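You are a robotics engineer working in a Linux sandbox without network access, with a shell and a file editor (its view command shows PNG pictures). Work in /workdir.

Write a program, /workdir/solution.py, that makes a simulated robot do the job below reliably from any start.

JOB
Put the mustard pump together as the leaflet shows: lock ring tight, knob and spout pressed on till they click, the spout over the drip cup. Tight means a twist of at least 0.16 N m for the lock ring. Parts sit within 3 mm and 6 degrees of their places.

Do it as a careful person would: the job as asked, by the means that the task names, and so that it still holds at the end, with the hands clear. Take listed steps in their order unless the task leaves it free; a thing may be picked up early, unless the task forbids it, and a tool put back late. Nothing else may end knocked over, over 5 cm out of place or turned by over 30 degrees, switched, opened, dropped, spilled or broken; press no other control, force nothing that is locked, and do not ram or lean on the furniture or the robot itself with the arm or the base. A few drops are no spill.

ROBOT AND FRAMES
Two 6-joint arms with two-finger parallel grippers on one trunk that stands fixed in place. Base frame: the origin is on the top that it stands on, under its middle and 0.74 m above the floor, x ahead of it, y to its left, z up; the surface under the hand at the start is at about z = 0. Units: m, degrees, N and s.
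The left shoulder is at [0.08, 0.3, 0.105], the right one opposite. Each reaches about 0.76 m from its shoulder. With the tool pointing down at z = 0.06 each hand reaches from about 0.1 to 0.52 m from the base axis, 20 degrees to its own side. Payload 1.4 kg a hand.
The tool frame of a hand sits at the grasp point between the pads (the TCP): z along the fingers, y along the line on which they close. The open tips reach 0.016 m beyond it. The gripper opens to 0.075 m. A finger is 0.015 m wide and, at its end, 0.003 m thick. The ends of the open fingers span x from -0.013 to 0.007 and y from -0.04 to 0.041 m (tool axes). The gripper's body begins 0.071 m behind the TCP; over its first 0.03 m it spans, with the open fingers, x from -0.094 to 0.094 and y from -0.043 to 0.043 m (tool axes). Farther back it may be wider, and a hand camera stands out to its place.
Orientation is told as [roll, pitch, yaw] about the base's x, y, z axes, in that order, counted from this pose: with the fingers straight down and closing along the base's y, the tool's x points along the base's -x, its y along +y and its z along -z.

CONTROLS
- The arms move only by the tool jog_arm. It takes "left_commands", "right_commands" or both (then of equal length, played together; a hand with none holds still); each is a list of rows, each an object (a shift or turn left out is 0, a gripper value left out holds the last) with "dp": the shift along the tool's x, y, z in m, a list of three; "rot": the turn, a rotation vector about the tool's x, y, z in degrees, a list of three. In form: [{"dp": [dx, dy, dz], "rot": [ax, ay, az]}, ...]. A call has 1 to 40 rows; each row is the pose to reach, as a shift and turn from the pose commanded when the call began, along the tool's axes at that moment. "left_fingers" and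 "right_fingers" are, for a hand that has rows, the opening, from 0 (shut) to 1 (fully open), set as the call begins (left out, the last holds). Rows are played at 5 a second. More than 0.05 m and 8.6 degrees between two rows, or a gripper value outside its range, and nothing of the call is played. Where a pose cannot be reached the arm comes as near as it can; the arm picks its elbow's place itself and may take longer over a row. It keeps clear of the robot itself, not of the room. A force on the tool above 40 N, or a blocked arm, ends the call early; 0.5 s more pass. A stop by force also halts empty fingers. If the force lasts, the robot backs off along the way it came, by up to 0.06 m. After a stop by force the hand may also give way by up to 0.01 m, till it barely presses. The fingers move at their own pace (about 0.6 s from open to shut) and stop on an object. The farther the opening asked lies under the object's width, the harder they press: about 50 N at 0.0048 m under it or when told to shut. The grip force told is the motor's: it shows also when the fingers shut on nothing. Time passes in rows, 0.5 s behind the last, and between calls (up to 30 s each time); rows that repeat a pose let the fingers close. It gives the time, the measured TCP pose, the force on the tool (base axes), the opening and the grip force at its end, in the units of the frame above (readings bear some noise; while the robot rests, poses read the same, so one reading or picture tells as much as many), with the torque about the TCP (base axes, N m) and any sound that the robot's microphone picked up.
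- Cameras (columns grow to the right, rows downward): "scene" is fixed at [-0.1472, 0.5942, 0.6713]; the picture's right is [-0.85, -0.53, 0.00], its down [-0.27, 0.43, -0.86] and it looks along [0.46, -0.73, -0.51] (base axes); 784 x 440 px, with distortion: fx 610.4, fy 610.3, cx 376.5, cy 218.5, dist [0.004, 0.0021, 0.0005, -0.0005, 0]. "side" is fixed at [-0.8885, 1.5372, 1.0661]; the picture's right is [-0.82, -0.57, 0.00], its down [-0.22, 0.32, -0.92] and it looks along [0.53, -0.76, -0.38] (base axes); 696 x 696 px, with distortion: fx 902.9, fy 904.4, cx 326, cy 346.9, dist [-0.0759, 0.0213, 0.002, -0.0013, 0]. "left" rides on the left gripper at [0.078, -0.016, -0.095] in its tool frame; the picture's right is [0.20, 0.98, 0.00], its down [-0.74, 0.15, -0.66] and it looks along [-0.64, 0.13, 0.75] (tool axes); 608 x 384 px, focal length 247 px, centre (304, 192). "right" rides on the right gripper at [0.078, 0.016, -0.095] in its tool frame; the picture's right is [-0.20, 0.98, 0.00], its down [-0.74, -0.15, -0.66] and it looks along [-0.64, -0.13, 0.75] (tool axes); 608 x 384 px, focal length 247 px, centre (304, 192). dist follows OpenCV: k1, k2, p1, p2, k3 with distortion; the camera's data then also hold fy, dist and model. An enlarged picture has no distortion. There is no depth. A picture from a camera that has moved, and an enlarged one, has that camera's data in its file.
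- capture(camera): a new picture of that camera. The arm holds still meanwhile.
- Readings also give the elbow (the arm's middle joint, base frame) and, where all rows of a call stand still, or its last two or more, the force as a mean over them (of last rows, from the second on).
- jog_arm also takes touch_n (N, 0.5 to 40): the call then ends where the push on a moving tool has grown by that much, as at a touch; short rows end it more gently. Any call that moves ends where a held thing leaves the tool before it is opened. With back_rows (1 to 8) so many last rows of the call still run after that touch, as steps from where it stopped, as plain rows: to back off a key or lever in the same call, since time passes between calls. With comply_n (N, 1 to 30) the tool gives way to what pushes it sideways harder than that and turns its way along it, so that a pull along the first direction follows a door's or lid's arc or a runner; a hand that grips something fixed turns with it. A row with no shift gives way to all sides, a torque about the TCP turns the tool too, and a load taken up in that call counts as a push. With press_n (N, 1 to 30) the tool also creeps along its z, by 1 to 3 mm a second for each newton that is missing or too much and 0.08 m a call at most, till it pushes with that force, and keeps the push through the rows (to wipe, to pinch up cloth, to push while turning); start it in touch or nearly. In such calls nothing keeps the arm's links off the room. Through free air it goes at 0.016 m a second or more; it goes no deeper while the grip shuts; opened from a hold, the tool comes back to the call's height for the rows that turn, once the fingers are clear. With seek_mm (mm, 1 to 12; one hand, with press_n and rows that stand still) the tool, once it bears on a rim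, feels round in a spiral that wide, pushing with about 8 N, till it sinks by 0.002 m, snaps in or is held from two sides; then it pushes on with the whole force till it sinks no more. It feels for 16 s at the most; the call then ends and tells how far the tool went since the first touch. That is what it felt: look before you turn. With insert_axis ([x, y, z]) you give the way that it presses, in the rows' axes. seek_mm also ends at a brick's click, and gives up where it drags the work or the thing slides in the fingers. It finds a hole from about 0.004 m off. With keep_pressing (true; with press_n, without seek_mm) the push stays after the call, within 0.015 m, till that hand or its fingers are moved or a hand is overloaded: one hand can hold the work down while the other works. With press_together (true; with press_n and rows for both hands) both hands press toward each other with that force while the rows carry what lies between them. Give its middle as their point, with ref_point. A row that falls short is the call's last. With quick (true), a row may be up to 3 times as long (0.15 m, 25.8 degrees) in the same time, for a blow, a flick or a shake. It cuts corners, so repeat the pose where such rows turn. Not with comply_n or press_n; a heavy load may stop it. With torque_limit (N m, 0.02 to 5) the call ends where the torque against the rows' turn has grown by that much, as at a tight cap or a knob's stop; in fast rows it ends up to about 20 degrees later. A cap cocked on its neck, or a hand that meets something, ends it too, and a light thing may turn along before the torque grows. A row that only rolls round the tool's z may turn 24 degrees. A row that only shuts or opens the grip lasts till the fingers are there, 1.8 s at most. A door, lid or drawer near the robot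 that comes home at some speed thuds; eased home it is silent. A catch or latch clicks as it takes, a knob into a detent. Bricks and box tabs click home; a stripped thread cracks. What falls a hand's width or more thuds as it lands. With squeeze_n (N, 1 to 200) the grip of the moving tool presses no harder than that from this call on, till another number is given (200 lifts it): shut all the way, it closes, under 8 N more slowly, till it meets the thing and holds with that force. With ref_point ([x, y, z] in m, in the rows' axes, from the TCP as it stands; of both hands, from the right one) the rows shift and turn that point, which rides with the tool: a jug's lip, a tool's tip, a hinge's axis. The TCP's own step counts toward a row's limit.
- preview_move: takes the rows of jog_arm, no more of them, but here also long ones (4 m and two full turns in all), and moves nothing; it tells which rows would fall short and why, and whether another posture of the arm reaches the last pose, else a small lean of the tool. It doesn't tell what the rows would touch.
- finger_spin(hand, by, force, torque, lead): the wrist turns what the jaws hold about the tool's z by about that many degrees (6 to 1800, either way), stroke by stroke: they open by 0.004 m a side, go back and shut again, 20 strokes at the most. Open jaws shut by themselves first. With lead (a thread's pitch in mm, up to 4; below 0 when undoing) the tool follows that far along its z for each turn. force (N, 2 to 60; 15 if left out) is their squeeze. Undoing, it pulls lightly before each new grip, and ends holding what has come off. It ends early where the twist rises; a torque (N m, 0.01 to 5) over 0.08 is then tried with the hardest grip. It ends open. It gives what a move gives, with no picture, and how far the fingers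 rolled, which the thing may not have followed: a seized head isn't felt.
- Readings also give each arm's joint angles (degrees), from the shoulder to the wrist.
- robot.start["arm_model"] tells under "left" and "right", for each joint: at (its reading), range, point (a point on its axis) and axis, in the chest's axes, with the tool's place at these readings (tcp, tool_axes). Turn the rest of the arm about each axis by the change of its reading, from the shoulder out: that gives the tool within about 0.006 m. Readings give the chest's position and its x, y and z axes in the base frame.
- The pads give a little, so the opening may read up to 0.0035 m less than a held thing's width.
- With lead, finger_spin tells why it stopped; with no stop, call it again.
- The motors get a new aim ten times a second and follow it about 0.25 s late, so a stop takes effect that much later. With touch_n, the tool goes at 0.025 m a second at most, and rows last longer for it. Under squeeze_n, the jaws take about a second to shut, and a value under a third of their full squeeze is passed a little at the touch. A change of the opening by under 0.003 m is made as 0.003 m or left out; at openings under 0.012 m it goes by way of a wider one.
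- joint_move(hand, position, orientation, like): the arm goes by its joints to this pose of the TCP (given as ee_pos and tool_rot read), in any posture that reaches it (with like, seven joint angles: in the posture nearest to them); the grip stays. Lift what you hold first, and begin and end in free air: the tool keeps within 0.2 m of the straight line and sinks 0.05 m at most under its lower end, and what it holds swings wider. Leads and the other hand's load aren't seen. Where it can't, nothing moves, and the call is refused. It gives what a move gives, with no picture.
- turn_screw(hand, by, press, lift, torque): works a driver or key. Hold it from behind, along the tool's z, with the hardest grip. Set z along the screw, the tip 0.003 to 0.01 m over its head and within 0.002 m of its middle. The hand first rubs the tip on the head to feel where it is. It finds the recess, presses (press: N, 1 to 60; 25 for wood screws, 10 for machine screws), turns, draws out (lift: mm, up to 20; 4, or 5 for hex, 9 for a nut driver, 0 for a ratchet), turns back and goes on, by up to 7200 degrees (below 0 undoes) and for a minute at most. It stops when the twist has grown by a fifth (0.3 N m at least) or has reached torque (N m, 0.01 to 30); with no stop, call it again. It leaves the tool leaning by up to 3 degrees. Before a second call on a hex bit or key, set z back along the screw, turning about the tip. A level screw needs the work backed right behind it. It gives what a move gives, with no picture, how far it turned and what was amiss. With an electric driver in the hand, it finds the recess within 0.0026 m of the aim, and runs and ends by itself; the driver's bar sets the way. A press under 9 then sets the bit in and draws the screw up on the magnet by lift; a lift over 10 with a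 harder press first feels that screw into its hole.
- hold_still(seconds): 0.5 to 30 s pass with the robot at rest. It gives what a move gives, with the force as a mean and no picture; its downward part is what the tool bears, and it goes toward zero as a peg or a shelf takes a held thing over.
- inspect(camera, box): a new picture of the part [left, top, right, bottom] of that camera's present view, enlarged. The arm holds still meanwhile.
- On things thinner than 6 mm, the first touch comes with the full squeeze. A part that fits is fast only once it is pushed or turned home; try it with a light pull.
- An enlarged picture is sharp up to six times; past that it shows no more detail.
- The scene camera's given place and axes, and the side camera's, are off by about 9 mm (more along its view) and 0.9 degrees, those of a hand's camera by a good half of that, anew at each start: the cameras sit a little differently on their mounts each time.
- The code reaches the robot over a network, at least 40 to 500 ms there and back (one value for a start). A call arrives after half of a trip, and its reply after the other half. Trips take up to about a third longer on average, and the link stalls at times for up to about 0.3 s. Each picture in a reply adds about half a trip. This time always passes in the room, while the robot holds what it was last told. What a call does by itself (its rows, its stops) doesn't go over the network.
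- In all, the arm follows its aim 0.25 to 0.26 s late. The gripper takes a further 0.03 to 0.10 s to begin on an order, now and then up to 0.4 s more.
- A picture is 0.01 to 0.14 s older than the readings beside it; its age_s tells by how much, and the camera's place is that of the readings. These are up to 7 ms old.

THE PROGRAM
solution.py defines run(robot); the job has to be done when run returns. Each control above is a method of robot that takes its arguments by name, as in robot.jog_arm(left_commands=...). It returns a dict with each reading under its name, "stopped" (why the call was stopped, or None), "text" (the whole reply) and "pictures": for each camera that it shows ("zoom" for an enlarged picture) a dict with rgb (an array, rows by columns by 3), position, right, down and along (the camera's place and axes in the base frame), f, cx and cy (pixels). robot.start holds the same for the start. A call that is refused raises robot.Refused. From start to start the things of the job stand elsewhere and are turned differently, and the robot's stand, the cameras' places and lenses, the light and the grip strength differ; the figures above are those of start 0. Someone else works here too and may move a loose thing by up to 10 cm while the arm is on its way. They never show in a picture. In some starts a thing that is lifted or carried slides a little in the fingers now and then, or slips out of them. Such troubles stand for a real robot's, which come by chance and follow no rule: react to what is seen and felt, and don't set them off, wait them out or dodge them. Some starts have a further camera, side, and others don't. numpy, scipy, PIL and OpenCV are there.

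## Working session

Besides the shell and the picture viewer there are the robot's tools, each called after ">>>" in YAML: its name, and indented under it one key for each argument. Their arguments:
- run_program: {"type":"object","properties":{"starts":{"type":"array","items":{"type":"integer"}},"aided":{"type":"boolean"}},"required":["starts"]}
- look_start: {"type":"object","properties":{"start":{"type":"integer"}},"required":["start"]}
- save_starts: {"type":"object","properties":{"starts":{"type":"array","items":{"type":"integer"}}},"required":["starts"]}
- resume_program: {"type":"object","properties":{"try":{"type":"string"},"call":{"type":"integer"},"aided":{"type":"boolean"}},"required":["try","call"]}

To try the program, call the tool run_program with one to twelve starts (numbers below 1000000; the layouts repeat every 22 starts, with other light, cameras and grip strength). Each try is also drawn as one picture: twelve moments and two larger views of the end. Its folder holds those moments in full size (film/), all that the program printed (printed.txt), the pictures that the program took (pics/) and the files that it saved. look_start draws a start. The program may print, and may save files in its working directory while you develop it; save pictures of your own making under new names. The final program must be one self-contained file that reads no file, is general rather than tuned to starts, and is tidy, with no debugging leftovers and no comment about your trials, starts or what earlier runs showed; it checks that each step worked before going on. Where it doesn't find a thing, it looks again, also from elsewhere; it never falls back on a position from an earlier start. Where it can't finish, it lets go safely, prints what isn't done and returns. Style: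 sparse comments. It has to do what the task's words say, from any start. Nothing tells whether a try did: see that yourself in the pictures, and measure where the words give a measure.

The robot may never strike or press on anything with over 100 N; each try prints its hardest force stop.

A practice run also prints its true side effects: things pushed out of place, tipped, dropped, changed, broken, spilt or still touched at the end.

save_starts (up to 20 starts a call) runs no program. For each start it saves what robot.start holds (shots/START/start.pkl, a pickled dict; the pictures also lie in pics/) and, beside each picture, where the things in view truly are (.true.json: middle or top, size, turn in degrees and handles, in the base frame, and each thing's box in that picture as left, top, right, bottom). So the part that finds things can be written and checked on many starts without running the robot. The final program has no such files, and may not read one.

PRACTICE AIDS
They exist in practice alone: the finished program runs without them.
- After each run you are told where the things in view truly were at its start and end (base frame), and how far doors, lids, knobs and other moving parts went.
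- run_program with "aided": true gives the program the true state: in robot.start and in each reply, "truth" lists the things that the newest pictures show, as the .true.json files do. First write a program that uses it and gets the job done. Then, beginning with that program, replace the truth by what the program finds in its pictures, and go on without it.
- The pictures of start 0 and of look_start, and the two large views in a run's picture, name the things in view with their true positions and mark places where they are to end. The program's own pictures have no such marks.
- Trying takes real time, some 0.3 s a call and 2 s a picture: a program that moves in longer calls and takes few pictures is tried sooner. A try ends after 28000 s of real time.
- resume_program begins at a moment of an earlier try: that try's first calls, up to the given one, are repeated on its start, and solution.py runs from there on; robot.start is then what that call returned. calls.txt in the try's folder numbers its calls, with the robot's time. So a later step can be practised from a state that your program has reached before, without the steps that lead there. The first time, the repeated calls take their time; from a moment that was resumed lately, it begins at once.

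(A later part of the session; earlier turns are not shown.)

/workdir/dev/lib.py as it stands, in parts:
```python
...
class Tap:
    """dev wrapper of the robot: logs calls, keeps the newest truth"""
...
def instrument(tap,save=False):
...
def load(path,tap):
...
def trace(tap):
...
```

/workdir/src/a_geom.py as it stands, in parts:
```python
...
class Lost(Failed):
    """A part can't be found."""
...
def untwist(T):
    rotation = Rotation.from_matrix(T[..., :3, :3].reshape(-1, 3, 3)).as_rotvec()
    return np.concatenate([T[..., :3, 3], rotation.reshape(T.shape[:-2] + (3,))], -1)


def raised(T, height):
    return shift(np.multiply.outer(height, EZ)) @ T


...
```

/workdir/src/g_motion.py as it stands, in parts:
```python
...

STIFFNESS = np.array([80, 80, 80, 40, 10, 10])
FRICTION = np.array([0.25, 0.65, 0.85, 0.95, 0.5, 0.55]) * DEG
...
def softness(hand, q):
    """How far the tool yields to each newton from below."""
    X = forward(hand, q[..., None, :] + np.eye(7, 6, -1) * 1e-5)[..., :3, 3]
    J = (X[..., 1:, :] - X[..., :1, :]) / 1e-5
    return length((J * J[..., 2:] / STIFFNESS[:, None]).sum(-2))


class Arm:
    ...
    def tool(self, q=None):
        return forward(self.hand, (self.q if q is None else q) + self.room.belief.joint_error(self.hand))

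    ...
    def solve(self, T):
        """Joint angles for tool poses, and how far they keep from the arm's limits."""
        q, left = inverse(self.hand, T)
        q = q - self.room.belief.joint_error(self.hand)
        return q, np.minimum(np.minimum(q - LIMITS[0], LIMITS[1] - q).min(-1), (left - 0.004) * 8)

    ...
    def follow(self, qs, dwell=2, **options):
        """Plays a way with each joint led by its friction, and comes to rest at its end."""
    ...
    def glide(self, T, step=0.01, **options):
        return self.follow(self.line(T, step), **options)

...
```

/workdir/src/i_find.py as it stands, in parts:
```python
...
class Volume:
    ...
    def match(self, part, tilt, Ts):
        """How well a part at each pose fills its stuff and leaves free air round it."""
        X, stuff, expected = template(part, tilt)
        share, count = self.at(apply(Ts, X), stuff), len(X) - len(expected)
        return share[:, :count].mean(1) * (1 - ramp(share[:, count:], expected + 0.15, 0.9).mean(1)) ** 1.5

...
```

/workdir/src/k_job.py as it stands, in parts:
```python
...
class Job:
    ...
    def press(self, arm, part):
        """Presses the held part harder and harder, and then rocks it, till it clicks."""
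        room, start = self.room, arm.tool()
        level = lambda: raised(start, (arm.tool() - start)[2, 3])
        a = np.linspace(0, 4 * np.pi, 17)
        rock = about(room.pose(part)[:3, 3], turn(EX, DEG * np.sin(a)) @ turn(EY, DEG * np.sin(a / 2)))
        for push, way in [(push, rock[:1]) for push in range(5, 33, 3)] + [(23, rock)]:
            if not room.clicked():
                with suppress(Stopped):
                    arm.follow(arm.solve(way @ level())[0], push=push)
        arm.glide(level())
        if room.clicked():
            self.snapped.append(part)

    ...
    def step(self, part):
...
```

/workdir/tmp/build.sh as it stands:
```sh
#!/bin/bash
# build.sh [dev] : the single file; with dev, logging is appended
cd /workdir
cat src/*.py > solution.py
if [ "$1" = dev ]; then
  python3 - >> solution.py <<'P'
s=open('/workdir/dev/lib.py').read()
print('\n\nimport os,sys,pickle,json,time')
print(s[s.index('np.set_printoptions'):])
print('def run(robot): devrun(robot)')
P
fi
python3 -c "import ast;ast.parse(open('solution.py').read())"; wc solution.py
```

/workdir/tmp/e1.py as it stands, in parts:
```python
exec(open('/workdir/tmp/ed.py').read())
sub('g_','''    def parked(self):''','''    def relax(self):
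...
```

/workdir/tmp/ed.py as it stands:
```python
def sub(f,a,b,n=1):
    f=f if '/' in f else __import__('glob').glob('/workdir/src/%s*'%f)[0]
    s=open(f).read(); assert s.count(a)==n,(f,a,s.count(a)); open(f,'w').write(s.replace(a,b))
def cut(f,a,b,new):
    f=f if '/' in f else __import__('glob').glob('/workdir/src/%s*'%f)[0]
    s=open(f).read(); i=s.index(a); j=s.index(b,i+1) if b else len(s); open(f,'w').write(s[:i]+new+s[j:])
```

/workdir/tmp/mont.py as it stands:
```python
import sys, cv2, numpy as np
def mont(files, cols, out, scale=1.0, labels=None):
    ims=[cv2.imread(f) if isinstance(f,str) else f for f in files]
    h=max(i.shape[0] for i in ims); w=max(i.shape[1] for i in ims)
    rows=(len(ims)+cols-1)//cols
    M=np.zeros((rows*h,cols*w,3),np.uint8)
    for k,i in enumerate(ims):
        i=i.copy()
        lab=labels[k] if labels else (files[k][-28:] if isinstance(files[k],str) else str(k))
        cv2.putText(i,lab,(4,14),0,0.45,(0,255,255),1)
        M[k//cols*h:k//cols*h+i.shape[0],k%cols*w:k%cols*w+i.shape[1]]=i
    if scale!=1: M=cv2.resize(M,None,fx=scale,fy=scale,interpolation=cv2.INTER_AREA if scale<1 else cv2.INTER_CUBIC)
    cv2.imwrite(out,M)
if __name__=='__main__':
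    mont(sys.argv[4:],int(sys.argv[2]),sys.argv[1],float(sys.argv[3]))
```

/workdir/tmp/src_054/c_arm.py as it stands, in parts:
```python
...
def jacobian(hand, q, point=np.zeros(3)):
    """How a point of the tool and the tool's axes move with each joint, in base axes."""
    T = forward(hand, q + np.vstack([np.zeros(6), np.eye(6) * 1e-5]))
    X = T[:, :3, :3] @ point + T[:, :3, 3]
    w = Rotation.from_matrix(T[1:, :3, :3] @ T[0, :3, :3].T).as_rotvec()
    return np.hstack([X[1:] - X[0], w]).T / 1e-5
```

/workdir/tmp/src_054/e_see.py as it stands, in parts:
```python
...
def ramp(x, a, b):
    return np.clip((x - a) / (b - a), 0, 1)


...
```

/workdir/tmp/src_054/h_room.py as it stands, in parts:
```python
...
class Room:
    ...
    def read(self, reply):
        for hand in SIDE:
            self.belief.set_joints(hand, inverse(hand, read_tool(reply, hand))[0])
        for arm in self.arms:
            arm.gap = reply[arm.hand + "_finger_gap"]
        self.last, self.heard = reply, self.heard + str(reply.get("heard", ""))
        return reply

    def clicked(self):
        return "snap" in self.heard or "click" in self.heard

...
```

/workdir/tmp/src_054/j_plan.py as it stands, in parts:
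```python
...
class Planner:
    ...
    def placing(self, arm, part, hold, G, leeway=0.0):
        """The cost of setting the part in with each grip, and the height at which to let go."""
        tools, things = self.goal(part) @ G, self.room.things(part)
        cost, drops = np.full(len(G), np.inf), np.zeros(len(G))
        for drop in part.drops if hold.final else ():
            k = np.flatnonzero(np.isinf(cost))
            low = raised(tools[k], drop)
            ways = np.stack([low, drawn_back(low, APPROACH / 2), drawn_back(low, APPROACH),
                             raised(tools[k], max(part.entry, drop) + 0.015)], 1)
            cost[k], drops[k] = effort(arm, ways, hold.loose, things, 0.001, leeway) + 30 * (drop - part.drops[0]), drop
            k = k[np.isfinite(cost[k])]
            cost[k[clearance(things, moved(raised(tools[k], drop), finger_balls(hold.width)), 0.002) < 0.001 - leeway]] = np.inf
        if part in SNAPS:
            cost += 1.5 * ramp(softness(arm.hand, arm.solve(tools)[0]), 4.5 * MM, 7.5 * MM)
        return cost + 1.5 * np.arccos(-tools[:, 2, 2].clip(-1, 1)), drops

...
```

>>> resume_program:
  try: "060_start263"
  call: 445

```text
start 263: the program ran to its end; ended at 1030 s after 40 calls; force stops 0; side effects: pump spout is still touched; picture: runs/061_start263/film.png
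truly, at the start (base frame, m): drip cup middle [0.371, -0.423, 0.028], turned 11.0 degrees; pump lid middle [0.45, 0.042, 0.029], turned 57.0 degrees; pump barrel middle [0.138, -0.069, 0.018], turned 90.0 degrees; valve ball middle [0.29, -0.32, 0.03], turned 90.0 degrees; pump spring middle [0.39, -0.08, 0.057], turned -90.0 degrees; pump plunger middle [0.511, -0.124, 0.052], turned -75.0 degrees; lock ring middle [0.272, -0.517, 0.02], turned -33.0 degrees; pump knob middle [0.356, -0.497, 0.028], turned 94.0 degrees; pump spout middle [0.411, -0.326, 0.021], turned -107.0 degrees; red napkin middle [0.481, 0.276, 0.018], its own corners [[0.499, 0.269, 0.008], [0.533, 0.195, 0.01], [0.459, 0.161, 0.001], [0.379, 0.378, 0.001]], 33% lying open; blue peg tin middle [0.27, 0.34, 0.015], turned -90.0 degrees; clothes peg middle [0.26, 0.245, 0.006], turned -90.0 degrees; mustard well middle [0.341, -0.208, 0.077], turned -88.0 degrees; blue drying board middle [0.375, -0.205, 0.019], turned -90.0 degrees; green fry carton middle [0.37, 0.54, 0.012], turned -90.0 degrees; yellow t-shirt middle [0.341, -0.682, 0.032], its own corners (two of the hem, then the upper outer ends) [[0.345, -0.761, 0.001], [0.337, -0.689, 0.001], [0.439, -0.633, 0.001], [0.264, -0.737, 0.001]], the middle of its top edge [0.363, -0.598, 0.005], 21% lying open
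truly, at the end (base frame, m): drip cup middle [0.271, -0.211, 0.04], turned 33.0 degrees; pump lid middle [0.376, -0.207, 0.151], turned -89.0 degrees; pump barrel middle [0.394, -0.206, 0.112], turned -10.0 degrees; pump spring middle [0.395, -0.206, 0.104], turned -88.0 degrees; pump plunger middle [0.394, -0.206, 0.189], turned -63.0 degrees; lock ring middle [0.394, -0.207, 0.17], turned 4.0 degrees; pump knob middle [0.394, -0.206, 0.233], turned 135.0 degrees; pump spout middle [0.302, -0.207, 0.19], turned -86.0 degrees; mustard well middle [0.341, -0.208, 0.077], turned -88.0 degrees; blue drying board middle [0.375, -0.205, 0.019], turned -90.0 degrees; pump leaflet middle [0.66, -0.236, 0.133], turned -88.0 degrees
truly, parts that move: pizza box lid flap turns from 90 (shut) to 0 (open) degrees: 0 at the start, 0 to 0 on the way, 0 at the end; pizza box left lid wing turns from 90 (shut) to 0 (open) degrees: 0 at the start, 0 to 0 on the way, 0 at the end; pizza box lid turns from 90 (shut) to 0 (open) degrees: 0 at the start, 0 to 0 on the way, 0 at the end; pizza box right lid wing turns from 90 (shut) to 0 (open) degrees: 0 at the start, 0 to 0 on the way, 0 at the end
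.0
right_joint angles: [42.8, -31.1, 0.0, 97.5, 80.2, 112.9, 20.3]
right_elbow: [-0.0247, -0.379, 0.3311]
left joints allow a turn about the tool's z of: [120.0, -100.0]
chest position: [-0.0002, -0.0, 0.1052]
chest axes: [[1.0, 0.0, 0.0], [0.0, 1.0, 0.0], [0.0, 0.0, 1.0]]
stops so far: 2
stopped in row 7 (left hand): the arm was blocked; the commanded pose is now the measured one
29 STOP F [2.1, -3.7, 3.2] T [0.17, 0.12, 0.0] give [ 0.   11.24  8.24  8.01 -6.14  0.26] dq [  0.1    3.09   1.71 -11.78   1.48   2.28] d [-5.22 -2.13  0.82] [-0.74  1.74 -3.89] 
clock: 1026.5
left_ee_pos: [0.3374, -0.1964, 0.1849]
left_tool_rot: [164.7, -73.9, 99.5]
left_ft_force: [2.1, -3.7, 3.2]
left_torque: [0.17, 0.12, 0.0]
left_finger_gap: 0.0113
left_gripper_force: 58.2
left_joint angles: [48.0, 36.5, 0.0, 107.5, -76.7, 43.9, 12.4]
left_elbow: [0.179, 0.1682, 0.3172]
right_ee_pos: [0.225, -0.2164, 0.2666]
right_tool_rot: [-8.4, -38.9, 18.5]
right_ft_force: [-0.5, -0.2, -0.5]
right_torque: [-0.02, -0.03, -0.01]
right_finger_gap: 0.0749
right_gripper_force: 0.1
right_joint angles: [42.8, -31.1, 0.0, 97.5, 80.2, 112.9, 20.3]
right_elbow: [-0.0247, -0.379, 0.3311]
left joints allow a turn about the tool's z of: [120.0, -100.0]
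chest position: [-0.0002, -0.0, 0.1052]
chest axes: [[1.0, 0.0, 0.0], [0.0, 1.0, 0.0], [0.0, 0.0, 1.0]]
stops so far: 3
stopped in row 8 (left hand): the arm was blocked; the commanded pose is now the measured one
32 STOP F [0.2, -2.4, 2.7] T [0.16, 0.08, -0.06] give [ 0.   12.41  9.08  8.84 -6.78  0.28] dq [  0.27   3.15   2.09 -13.08   2.41   2.72] d [-6.03 -2.04  1.42] [-0.99  1.89 -3.37] 
clock: 1030.0
left_ee_pos: [0.3371, -0.1962, 0.1854]
left_tool_rot: [165.6, -73.1, 99.2]
left_ft_force: [0.2, -2.4, 2.7]
left_torque: [0.16, 0.08, -0.06]
left_finger_gap: 0.0113
left_gripper_force: 58.9
left_joint angles: [48.1, 36.8, 0.0, 108.0, -78.4, 44.8, 12.9]
left_elbow: [0.179, 0.1669, 0.3159]
right_ee_pos: [0.225, -0.2164, 0.2666]
right_tool_rot: [-8.4, -38.9, 18.5]
right_ft_force: [-0.8, -0.2, 0.1]
right_torque: [-0.01, 0.01, -0.03]
right_finger_gap: 0.0749
right_gripper_force: 0.0
right_joint angles: [42.8, -31.1, 0.0, 97.5, 80.2, 112.9, 20.3]
right_elbow: [-0.0247, -0.379, 0.3311]
left joints allow a turn about the tool's z of: [120.0, -100.0]
chest position: [-0.0002, -0.0, 0.1052]
chest axes: [[1.0, 0.0, 0.0], [0.0, 1.0, 0.0], [0.0, 0.0, 1.0]]
stops so far: 4
stopped in row 8 (left hand): the arm was blocked; the commanded pose is now the measured one
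```

```bash
cd /workdir; grep -E '^(soft|[0-9]+ (STOP)? ?F)' runs/061_start263/printed.txt | cut -c1-260
```

```text
soft 6.531349777925409 q [ 47.83  33.1  105.6  -64.48  42.47  10.15]
5  F [0.0, -0.3, 5.4] T [0.04, 0.05, 0.08] give [ 0.    1.88  1.38  1.34 -1.02  0.07] dq [ 0.03  0.2   0.02 -0.22 -0.07 -0.06] d [ 0.   -0.07 -0.09] [-0.3  -0.29 -1.3 ] 
8  F [0.2, -2.5, 7.2] T [0.06, 0.1, 0.08] give [ 0.    3.05  2.24  2.17 -1.66  0.09] dq [-0.    0.55  0.24 -1.89 -0.34  0.02] d [-0.76 -0.79 -0.3 ] [-0.86  0.23 -2.13] 
11  F [0.3, -1.4, 8.5] T [0.1, 0.06, -0.04] give [ 0.    4.22  3.09  3.01 -2.3   0.12] dq [ 0.03  0.96  0.68 -3.88 -0.3   0.14] d [-1.6  -1.44 -0.32] [-1.73  0.74 -3.36] 
14  F [1.1, -3.1, 11.8] T [0.13, 0.19, 0.01] give [ 0.    5.39  3.95  3.84 -2.94  0.14] dq [ 0.06  1.17  0.93 -5.1  -0.18  0.32] d [-2.16 -1.75 -0.27] [-2.25  1.04 -4.22] 
17  F [1.7, -3.6, 14.2] T [0.16, 0.24, -0.02] give [ 0.    6.56  4.8   4.67 -3.58  0.16] dq [ 0.08  1.44  1.07 -5.83  0.02  0.66] d [-2.39 -1.58 -0.18] [-2.29  1.05 -6.08] 
20  F [1.2, -3.7, 15.9] T [0.25, 0.31, -0.08] give [ 0.    7.73  5.64  5.51 -4.22  0.19] dq [ 0.12  1.71  1.41 -7.    0.27  1.1 ] d [-2.8  -1.49 -0.07] [-2.94  1.45 -8.73] 
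23 STOP F [1.9, -3.2, 2.3] T [0.13, 0.09, -0.02] give [ 0.    8.9   6.48  6.34 -4.86  0.21] dq [ 0.12  1.96  1.02 -9.49  0.98  1.94] d [-4.79 -2.26  0.42] [-1.41  1.15 -2.75] 
26 STOP F [2.0, -4.5, 1.8] T [0.12, 0.06, -0.03] give [ 0.   10.07  7.38  7.17 -5.5   0.23] dq [  0.09   2.73   1.51 -10.91   1.22   2.21] d [-4.92 -2.04  0.6 ] [-1.08  1.54 -2.53] 
29 STOP F [2.1, -3.7, 3.2] T [0.17, 0.12, 0.0] give [ 0.   11.24  8.24  8.01 -6.14  0.26] dq [  0.1    3.09   1.71 -11.78   1.48   2.28] d [-5.22 -2.13  0.82] [-0.74  1.74 -3.89] 
32 STOP F [0.2, -2.4, 2.7] T [0.16, 0.08, -0.06] give [ 0.   12.41  9.08  8.84 -6.78  0.28] dq [  0.27   3.15   2.09 -13.08   2.41   2.72] d [-6.03 -2.04  1.42] [-0.99  1.89 -3.37] 
```

```bash
cd /workdir; cat > tmp/st.py <<'P'
exec(open('/workdir/dev/lib.py').read())
import re
q0=np.array([47.83,33.1,105.6,-64.48,42.47,10.15])*DEG
for l in open('runs/061_start263/printed.txt'):
    if re.match(r'\d+  F',l):
        v=[np.array([float(x) for x in re.split('[, ]+',m.strip())]) for m in re.findall(r'\[([^\]]*)\]',l)]
        F,T,give,dq=v[:4]
        J=jacobian('left',q0+dq*DEG)
        tau=J.T@np.r_[F,T]
        print('tau',tau,'defl',dq-give,'k',tau/((dq-give)*DEG))
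P
python3 tmp/st.py; grep -rn "STIFF" --include=*.py -l . | head -20; ls tmp | head -100
```

```text
tau [ 0.   -2.82 -2.08 -0.94  0.27  0.03] defl [ 0.03 -1.68 -1.36 -1.56  0.95 -0.13] k [  6.8   96.02  87.71  34.38  16.5  -13.35]
tau [ 0.51 -3.58 -2.96 -1.2   0.44  0.05] defl [-0.   -2.5  -2.   -4.06  1.32 -0.07] k [  -inf  82.04  84.88  16.88  18.99 -44.35]
tau [ 0.28 -4.33 -3.34 -1.43  0.37  0.04] defl [ 0.03 -3.26 -2.41 -6.89  2.    0.02] k [531.83  76.07  79.47  11.93  10.55 108.4 ]
tau [ 0.3  -5.83 -4.74 -1.9   0.75  0.1 ] defl [ 0.06 -4.22 -3.02 -8.94  2.76  0.18] k [286.56  79.13  89.86  12.17  15.56  32.57]
tau [ 0.17 -6.99 -5.7  -2.27  0.94  0.13] defl [  0.08  -5.12  -3.73 -10.5    3.6    0.5 ] k [121.76  78.27  87.52  12.39  14.94  14.56]
tau [ 0.5  -7.81 -6.18 -2.47  0.89  0.24] defl [  0.12  -6.02  -4.23 -12.51   4.49   0.91] k [241.01  74.29  83.69  11.31  11.34  14.89]
./src/g_motion.py
./tmp/good_046.py
./tmp/f.py
./tmp/good_057.py
./tmp/g_old.py
./tmp/src_054/g_motion.py
./tmp/b1.py
./runs/047_start112/solution.py
./runs/049_start142/solution.py
./runs/056_start208/solution.py
./runs/057_start221/solution.py
./runs/060_start252/solution.py
./runs/042_start8/solution.py
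./runs/056_start216/solution.py
./runs/057_start226/solution.py
./runs/046_start114/solution.py
./runs/056_start201/solution.py
./runs/050_start175/solution.py
./runs/045_start25/solution.py
./runs/060_start234/solution.py
__pycache__
a.png
a.py
a0.png
a1.png
all.sh
b.png
b.py
b1.py
build.sh
c.py
d.py
e.py
e1.py
e2.py
e3.py
ed.py
ev.sh
f.py
f1.py
f2.py
f3.py
g_old.py
good_046.py
good_057.py
l1.py
l13.jpg
l5.jpg
lg.sh
m.jpg
m.png
m1.png
m2.png
m3.png
mont.py
o1.txt
o2.txt
p1.py
p2.py
p3.py
press.py
q1.py
q2.py
q3.py
q4.py
r1.py
r2.py
sfm.pkl
sm.sh
sol_main.py
src_054
st.py
t1.py
t2.py
v.py
v2.py
w1.py/workdir/tmp/st.py:10: RuntimeWarning: divide by zero encountered in divide
  print('tau',tau,'defl',dq-give,'k',tau/((dq-give)*DEG))
```

```bash
cd /workdir; cat tmp/press.py | head -40; cat > tmp/x_press.py <<'P'
exec(open('/workdir/dev/lib.py').read())
def experiment(robot,pkl,k3):
    STIFFNESS[3]=k3
    tap=Tap(robot); instrument(tap,False); trace(tap); job=load(pkl,tap)
    def press(self, arm, part):
        room, start = self.room, arm.tool()
        level = lambda: raised(start, (arm.tool() - start)[2, 3])
        print('soft',softness(arm.hand,arm.q)*1e3,'q',arm.q/DEG,arm.hand)
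        for push in range(5,27,2):
            if room.clicked(): break
            q=arm.solve(level()[None])[0]
            try: arm.follow(q,push=push); st=''
            except Stopped as e: st='STOP'
            r=tap.last; F,T=r[arm.hand+'_ft_force'],r[arm.hand+'_torque']
            tau=jacobian(arm.hand,arm.q).T@np.r_[F,T]; de=arm.q-q[0]-arm.give(q[0],push)
            print(push,st,'F',F,'T',T,'tau',tau[1:5],'defl',de[1:5]/DEG,'rot',untwist(arm.tool()@inv(start))[3:]/DEG,(arm.tool()-start)[:3,3]*1e3,room.heard)
        arm.glide(level())
        raise Lost('end')
    Job.press=press
    try:
        while True: job.step(SPOUT)
    except Lost: pass
P
cat > solution.py <<'P'
exec(open('/workdir/tmp/x_press.py').read())
def run(robot): experiment(robot,'/workdir/runs/060_start263/s_held445.pkl',11)
P
ls runs/060_start*/s_held* | awk -F/ '{print $2,$3}' | sort -k1,1 -k2.7n | awk '{a[$1]=a[$1]" "$2} END{for(k in a)print k,a[k]}'
```

```text
import glob,re,sys
for d in sorted(glob.glob('/workdir/runs/0%s*'%sys.argv[1])):
    try: L=open(d+'/log.txt').read().split('\n'); C=open(d+'/calls.txt').read().split('\n')
    except: continue
    out=[]; part=''; arm=''
    for i,l in enumerate(L):
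        if '=====' in l: part=l.split()[-1]
        if ' glide ' in l: arm=l.split(' glide ')[1][0]
        if 'lowered True' in l and part in('knob','spout'):
            a=int(l.split()[0][1:]); b=None; bl=0
            for m in L[i+1:]:
                if 'blocked' in m: bl+=1
                if 'snap' in m: b=int(m.split()[0][1:]); break
                if ' grip ' in m: break
            n=sum('jog_arm' in c for c in C if c and c.split()[0].isdigit() and a<int(c.split()[0])<=(b or 0))
            out.append('%s%s:%s%s'%(part[0],arm,2+3*n if b else 'NO','b'*bl))
    if out: print(d[-11:].strip('/s'),' '.join(out),end=' | ')
060_start252  s_held127.pkl s_held187.pkl s_held217.pkl s_held255.pkl s_held322.pkl s_held448.pkl s_held488.pkl s_held56.pkl s_held91.pkl
060_start243  s_held134.pkl s_held192.pkl s_held221.pkl s_held255.pkl s_held289.pkl s_held407.pkl s_held453.pkl s_held54.pkl s_held92.pkl
060_start234  s_held135.pkl s_held184.pkl s_held214.pkl s_held252.pkl s_held284.pkl s_held406.pkl s_held444.pkl s_held46.pkl s_held92.pkl
060_start263  s_held113.pkl s_held160.pkl s_held190.pkl s_held223.pkl s_held252.pkl s_held379.pkl s_held418.pkl s_held445.pkl s_held48.pkl s_held515.pkl s_held79.pkl
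060_start256  s_held160.pkl s_held203.pkl s_held233.pkl s_held270.pkl s_held309.pkl s_held434.pkl s_held484.pkl s_held50.pkl s_held85.pkl
060_start259  s_held104.pkl s_held135.pkl s_held208.pkl s_held250.pkl s_held280.pkl s_held316.pkl s_held347.pkl s_held464.pkl s_held502.pkl s_held63.pkl
```

>>> resume_program:
  try: "060_start263"
  call: 445

```text
start 263: the program ran to its end; ended at 1025 s after 36 calls; force stops 0; side effects: pump spout is still touched; picture: runs/062_start263/film.png
truly, at the start (base frame, m): drip cup middle [0.371, -0.423, 0.028], turned 11.0 degrees; pump lid middle [0.45, 0.042, 0.029], turned 57.0 degrees; pump barrel middle [0.138, -0.069, 0.018], turned 90.0 degrees; valve ball middle [0.29, -0.32, 0.03], turned 90.0 degrees; pump spring middle [0.39, -0.08, 0.057], turned -90.0 degrees; pump plunger middle [0.511, -0.124, 0.052], turned -75.0 degrees; lock ring middle [0.272, -0.517, 0.02], turned -33.0 degrees; pump knob middle [0.356, -0.497, 0.028], turned 94.0 degrees; pump spout middle [0.411, -0.326, 0.021], turned -107.0 degrees; red napkin middle [0.481, 0.276, 0.018], its own corners [[0.499, 0.269, 0.008], [0.533, 0.195, 0.01], [0.459, 0.161, 0.001], [0.379, 0.378, 0.001]], 33% lying open; blue peg tin middle [0.27, 0.34, 0.015], turned -90.0 degrees; clothes peg middle [0.26, 0.245, 0.006], turned -90.0 degrees; mustard well middle [0.341, -0.208, 0.077], turned -88.0 degrees; blue drying board middle [0.375, -0.205, 0.019], turned -90.0 degrees; green fry carton middle [0.37, 0.54, 0.012], turned -90.0 degrees; yellow t-shirt middle [0.341, -0.682, 0.032], its own corners (two of the hem, then the upper outer ends) [[0.345, -0.761, 0.001], [0.337, -0.689, 0.001], [0.439, -0.633, 0.001], [0.264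, -0.737, 0.001]], the middle of its top edge [0.363, -0.598, 0.005], 21% lying open
truly, at the end (base frame, m): drip cup middle [0.271, -0.211, 0.04], turned 33.0 degrees; pump lid middle [0.376, -0.207, 0.151], turned -89.0 degrees; pump plunger middle [0.395, -0.206, 0.189], turned -63.0 degrees; lock ring middle [0.394, -0.207, 0.17], turned 4.0 degrees; pump knob middle [0.394, -0.207, 0.233], turned 135.0 degrees; pump spout middle [0.302, -0.207, 0.189], turned -88.0 degrees; mustard well middle [0.341, -0.208, 0.077], turned -88.0 degrees; blue drying board middle [0.375, -0.205, 0.019], turned -90.0 degrees; pump leaflet middle [0.66, -0.236, 0.133], turned -88.0 degrees
soft 8.771309854832278 q [ 47.85  33.73 106.29 -67.62  42.41   9.26] left
5  F [1.2, -2.8, 4.1] T [-0.02, -0.03, -0.07] tau [-1.99 -2.02 -0.76  0.33] defl [-1.88 -1.27 -4.74  1.02] rot [ 0.17  0.15 -0.11] [-0.51  0.22 -0.99] 
7  F [-0.3, -1.4, 6.1] T [-0.01, -0.01, -0.03] tau [-3.21 -2.5  -1.13  0.18] defl [-2.72 -1.98 -6.33  1.46] rot [ 0.35  0.29 -0.22] [-1.02 -0.37 -1.88] 
9  F [0.1, -1.6, 7.6] T [-0.04, 0.06, -0.08] tau [-3.95 -3.11 -1.38  0.28] defl [-3.52 -2.43 -8.46  1.96] rot [ 0.34  0.35 -0.23] [-1.42 -0.26 -2.98] 
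11  F [1.0, -2.8, 10.0] T [-0.09, 0.14, -0.03] tau [-5.11 -4.22 -1.79  0.62] defl [ -4.13  -3.   -10.66   2.36] rot [ 0.38  0.69 -0.34] [-1.55 -0.23 -5.01] 
13  F [0.1, -1.0, 11.6] T [0.03, 0.07, -0.09] tau [-6.07 -4.52 -2.06  0.39] defl [ -5.14  -3.63 -12.15   2.74] rot [ 0.56  0.82 -0.45] [-1.96 -0.21 -6.1 ] snap
```

```bash
cd /workdir; python3 tmp/press.py 5; echo; python3 tmp/press.py 6; echo; grep -h "GRASP knob" runs/05[06]_*/log.txt runs/060*/log.txt | awk '{print $6,$7,$9}' | tr '\n' ';'; sed -i 's/def experiment(robot,pkl,k3):/def experiment(robot,pkl,k3,part=None):/; s/while True: job.step(SPOUT)/while True: job.step(part or SPOUT)/' tmp/x_press.py; cat > solution.py <<'P'
exec(open('/workdir/tmp/x_press.py').read())
def run(robot): experiment(robot,'/workdir/runs/060_start263/s_held515.pkl',10)
P
```

```text
50_start156 kr:17 sl:20b | 50_start157 kr:17 sl:20 | 50_start171 kr:17 sl:20 | 50_start175 kr:14 sl:NObbbbbbb sr:20 | 50_start177 kr:17 sl:20 | 50_start180 kl:26bbbb sl:20 | 053_start27 kl:NObbbbbbb kr:20 sl:20 | 053_start28 kl:23b sr:17 | 56_start201 kr:20 sl:20 | 56_start203 kr:17 sl:20b | 56_start205 kr:20 sl:17 | 56_start208 kr:17 sl:20 | 56_start211 kr:20 sl:20 | 56_start213 kl:17 sl:20 | 56_start216 kr:20 sl:20 | 56_start219 kr:17 sl:NObbbbbbb sr:17 | 
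60_start234 kr:20 sr:14 | 60_start243 kr:17 sl:20 | 60_start252 kr:17 sl:20 | 60_start256 kr:14 sr:17 | 60_start259 kr:17 sl:23 | 60_start263 kr:20 sl:NObbbbbb sl:35bbbbbbb | 
right 0 38;right 0 38;right 0 37;right 0 38;right 0 38;right 1 15;left 0 53;right 0 37;right 0 38;right 0 38;right 0 37;right 0 39;right 1 16;left 0 73;right 0 38;right 0 38;right 0 37;right 0 42;right 0 37;right 0 38;right 0 38;right 0 37;
```

>>> resume_program:
  try: "060_start263"
  call: 515

```text
start 263: the program ran to its end; ended at 1123 s after 40 calls; force stops 0; side effects: pump spout is still touched; picture: runs/063_start263/film.png
truly, at the start (base frame, m): drip cup middle [0.371, -0.423, 0.028], turned 11.0 degrees; pump lid middle [0.45, 0.042, 0.029], turned 57.0 degrees; pump barrel middle [0.138, -0.069, 0.018], turned 90.0 degrees; valve ball middle [0.29, -0.32, 0.03], turned 90.0 degrees; pump spring middle [0.39, -0.08, 0.057], turned -90.0 degrees; pump plunger middle [0.511, -0.124, 0.052], turned -75.0 degrees; lock ring middle [0.272, -0.517, 0.02], turned -33.0 degrees; pump knob middle [0.356, -0.497, 0.028], turned 94.0 degrees; pump spout middle [0.411, -0.326, 0.021], turned -107.0 degrees; red napkin middle [0.481, 0.276, 0.018], its own corners [[0.499, 0.269, 0.008], [0.533, 0.195, 0.01], [0.459, 0.161, 0.001], [0.379, 0.378, 0.001]], 33% lying open; blue peg tin middle [0.27, 0.34, 0.015], turned -90.0 degrees; clothes peg middle [0.26, 0.245, 0.006], turned -90.0 degrees; mustard well middle [0.341, -0.208, 0.077], turned -88.0 degrees; blue drying board middle [0.375, -0.205, 0.019], turned -90.0 degrees; green fry carton middle [0.37, 0.54, 0.012], turned -90.0 degrees; yellow t-shirt middle [0.341, -0.682, 0.032], its own corners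 (two of the hem, then the upper outer ends) [[0.345, -0.761, 0.001], [0.337, -0.689, 0.001], [0.439, -0.633, 0.001], [0.264, -0.737, 0.001]], the middle of its top edge [0.363, -0.598, 0.005], 21% lying open
truly, at the end (base frame, m): drip cup middle [0.271, -0.211, 0.04], turned 33.0 degrees; pump lid middle [0.375, -0.207, 0.151], turned -89.0 degrees; pump plunger middle [0.394, -0.206, 0.189], turned -63.0 degrees; lock ring middle [0.393, -0.206, 0.17], turned 4.0 degrees; pump knob middle [0.394, -0.206, 0.233], turned 135.0 degrees; pump spout middle [0.303, -0.208, 0.19], turned -89.0 degrees; mustard well middle [0.341, -0.208, 0.077], turned -88.0 degrees; blue drying board middle [0.375, -0.205, 0.019], turned -90.0 degrees; pump leaflet middle [0.66, -0.236, 0.133], turned -88.0 degrees
truly, parts that move: pizza box lid flap turns from 90 (shut) to 0 (open) degrees: 0 at the start, 0 to 0 on the way, 0 at the end; pizza box left lid wing turns from 90 (shut) to 0 (open) degrees: 0 at the start, 0 to 0 on the way, 0 at the end; pizza box lid turns from 90 (shut) to 0 (open) degrees: 0 at the start, 0 to 0 on the way, 0 at the end; pizza box right lid wing turns from 90 (shut) to 0 (open) degrees: 0 at the start, 0 to 0 on the way, 0 at the end
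soft 12.1326747301835 q [ 58.64  23.59 116.54 -60.55  81.07   1.4 ] left
5  F [-0.6, 0.5, 3.6] T [-0.08, -0.04, 0.0] tau [-2.14 -1.58 -0.96 -0.04] defl [-1.77 -1.57 -6.65 -0.06] rot [ 0.36  0.18 -0.2 ] [-0.52 -0.47 -2.49] 
7  F [-0.9, 1.3, 5.3] T [-0.02, -0.01, 0.01] tau [-3.08 -2.13 -1.31 -0.02] defl [ -2.49  -2.04 -10.28   0.01] rot [-0.14 -0.05 -0.24] [-1.32 -0.56 -3.83] 
9 STOP F [-0.3, -1.5, 0.8] T [0.07, 0.03, 0.03] tau [-0.26 -0.45 -0.12 -0.11] defl [ -3.63  -2.82 -13.23   0.21] rot [-0.59 -0.25 -0.14] [-1.   -0.29 -0.64] 
11 STOP F [1.0, -0.7, 0.9] T [0.09, 0.03, 0.03] tau [-0.3  -0.48 -0.13  0.14] defl [ -4.22  -3.6  -15.38   0.24] rot [ 0.04  0.2  -0.1 ] [-0.4  -0.62 -1.47] 
13 STOP F [0.2, -1.6, 1.6] T [0.05, 0.06, 0.02] tau [-0.67 -0.86 -0.31 -0.04] defl [ -5.08  -4.06 -18.72   0.35] rot [-0.23  0.01 -0.07] [-0.64 -0.17 -1.24] 
15 STOP F [0.5, 0.1, 0.3] T [0.06, 0.0, 0.03] tau [-0.1  -0.11 -0.02  0.11] defl [ -5.86  -4.83 -21.41   0.3 ] rot [-0.16  0.06 -0.14] [-0.42 -0.39 -1.01] 
17 STOP F [3.2, -5.7, 0.8] T [0.01, 0.09, -0.09] tau [ 0.19 -1.3  -0.16  0.07] defl [ -6.69  -5.38 -23.76   0.46] rot [ 0.34  0.33 -0.  ] [-0.14  0.13 -3.45] snap
```

```bash
cd /workdir; python3 - <<'P'
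exec(open('/workdir/tmp/ed.py').read())
sub('g_','STIFFNESS = np.array([80, 80, 80, 40, 10, 10])','STIFFNESS = np.array([80, 80, 80, 10, 10, 10])')
sub('j_','ramp(softness(arm.hand, arm.solve(tools)[0]), 4.5 * MM, 7.5 * MM)','ramp(softness(arm.hand, arm.solve(tools)[0]), 5 * MM, 12 * MM)')
sub('k_','range(5, 33, 3)] + [(23, rock)]','range(5, 27, 3)] + [(20, rock)]')
P
grep -n "soft\|give(" src/*.py; tmp/build.sh dev; python3 -c "
print([(n,n%22) for n in range(264,300) if n%22 not in (0,2,12)])"
```

```text
src/g_motion.py:17:def softness(hand, q):
src/g_motion.py:76:    def give(self, q, push):
src/g_motion.py:77:        """How far the soft joints yield to the load's weight and to a push down through it."""
src/g_motion.py:99:        bend, at = self.give(aims[-1], push), self.aim + self.offset + self.bend
src/j_plan.py:98:            cost += 1.5 * ramp(softness(arm.hand, arm.solve(tools)[0]), 5 * MM, 12 * MM)
src/k_job.py:212:        soft, shove = softness(arm.hand, arm.q), 0
src/k_job.py:217:                lag = np.clip(4 * soft, 0.004, 0.008)
src/k_job.py:224:                shove = 2 * soft
  2451  15895 129952 solution.py
[(265, 1), (267, 3), (268, 4), (269, 5), (270, 6), (271, 7), (272, 8), (273, 9), (274, 10), (275, 11), (277, 13), (278, 14), (279, 15), (280, 16), (281, 17), (282, 18), (283, 19), (284, 20), (285, 21), (287, 1), (289, 3), (290, 4), (291, 5), (292, 6), (293, 7), (294, 8), (295, 9), (296, 10), (297, 11), (299, 13)]
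```

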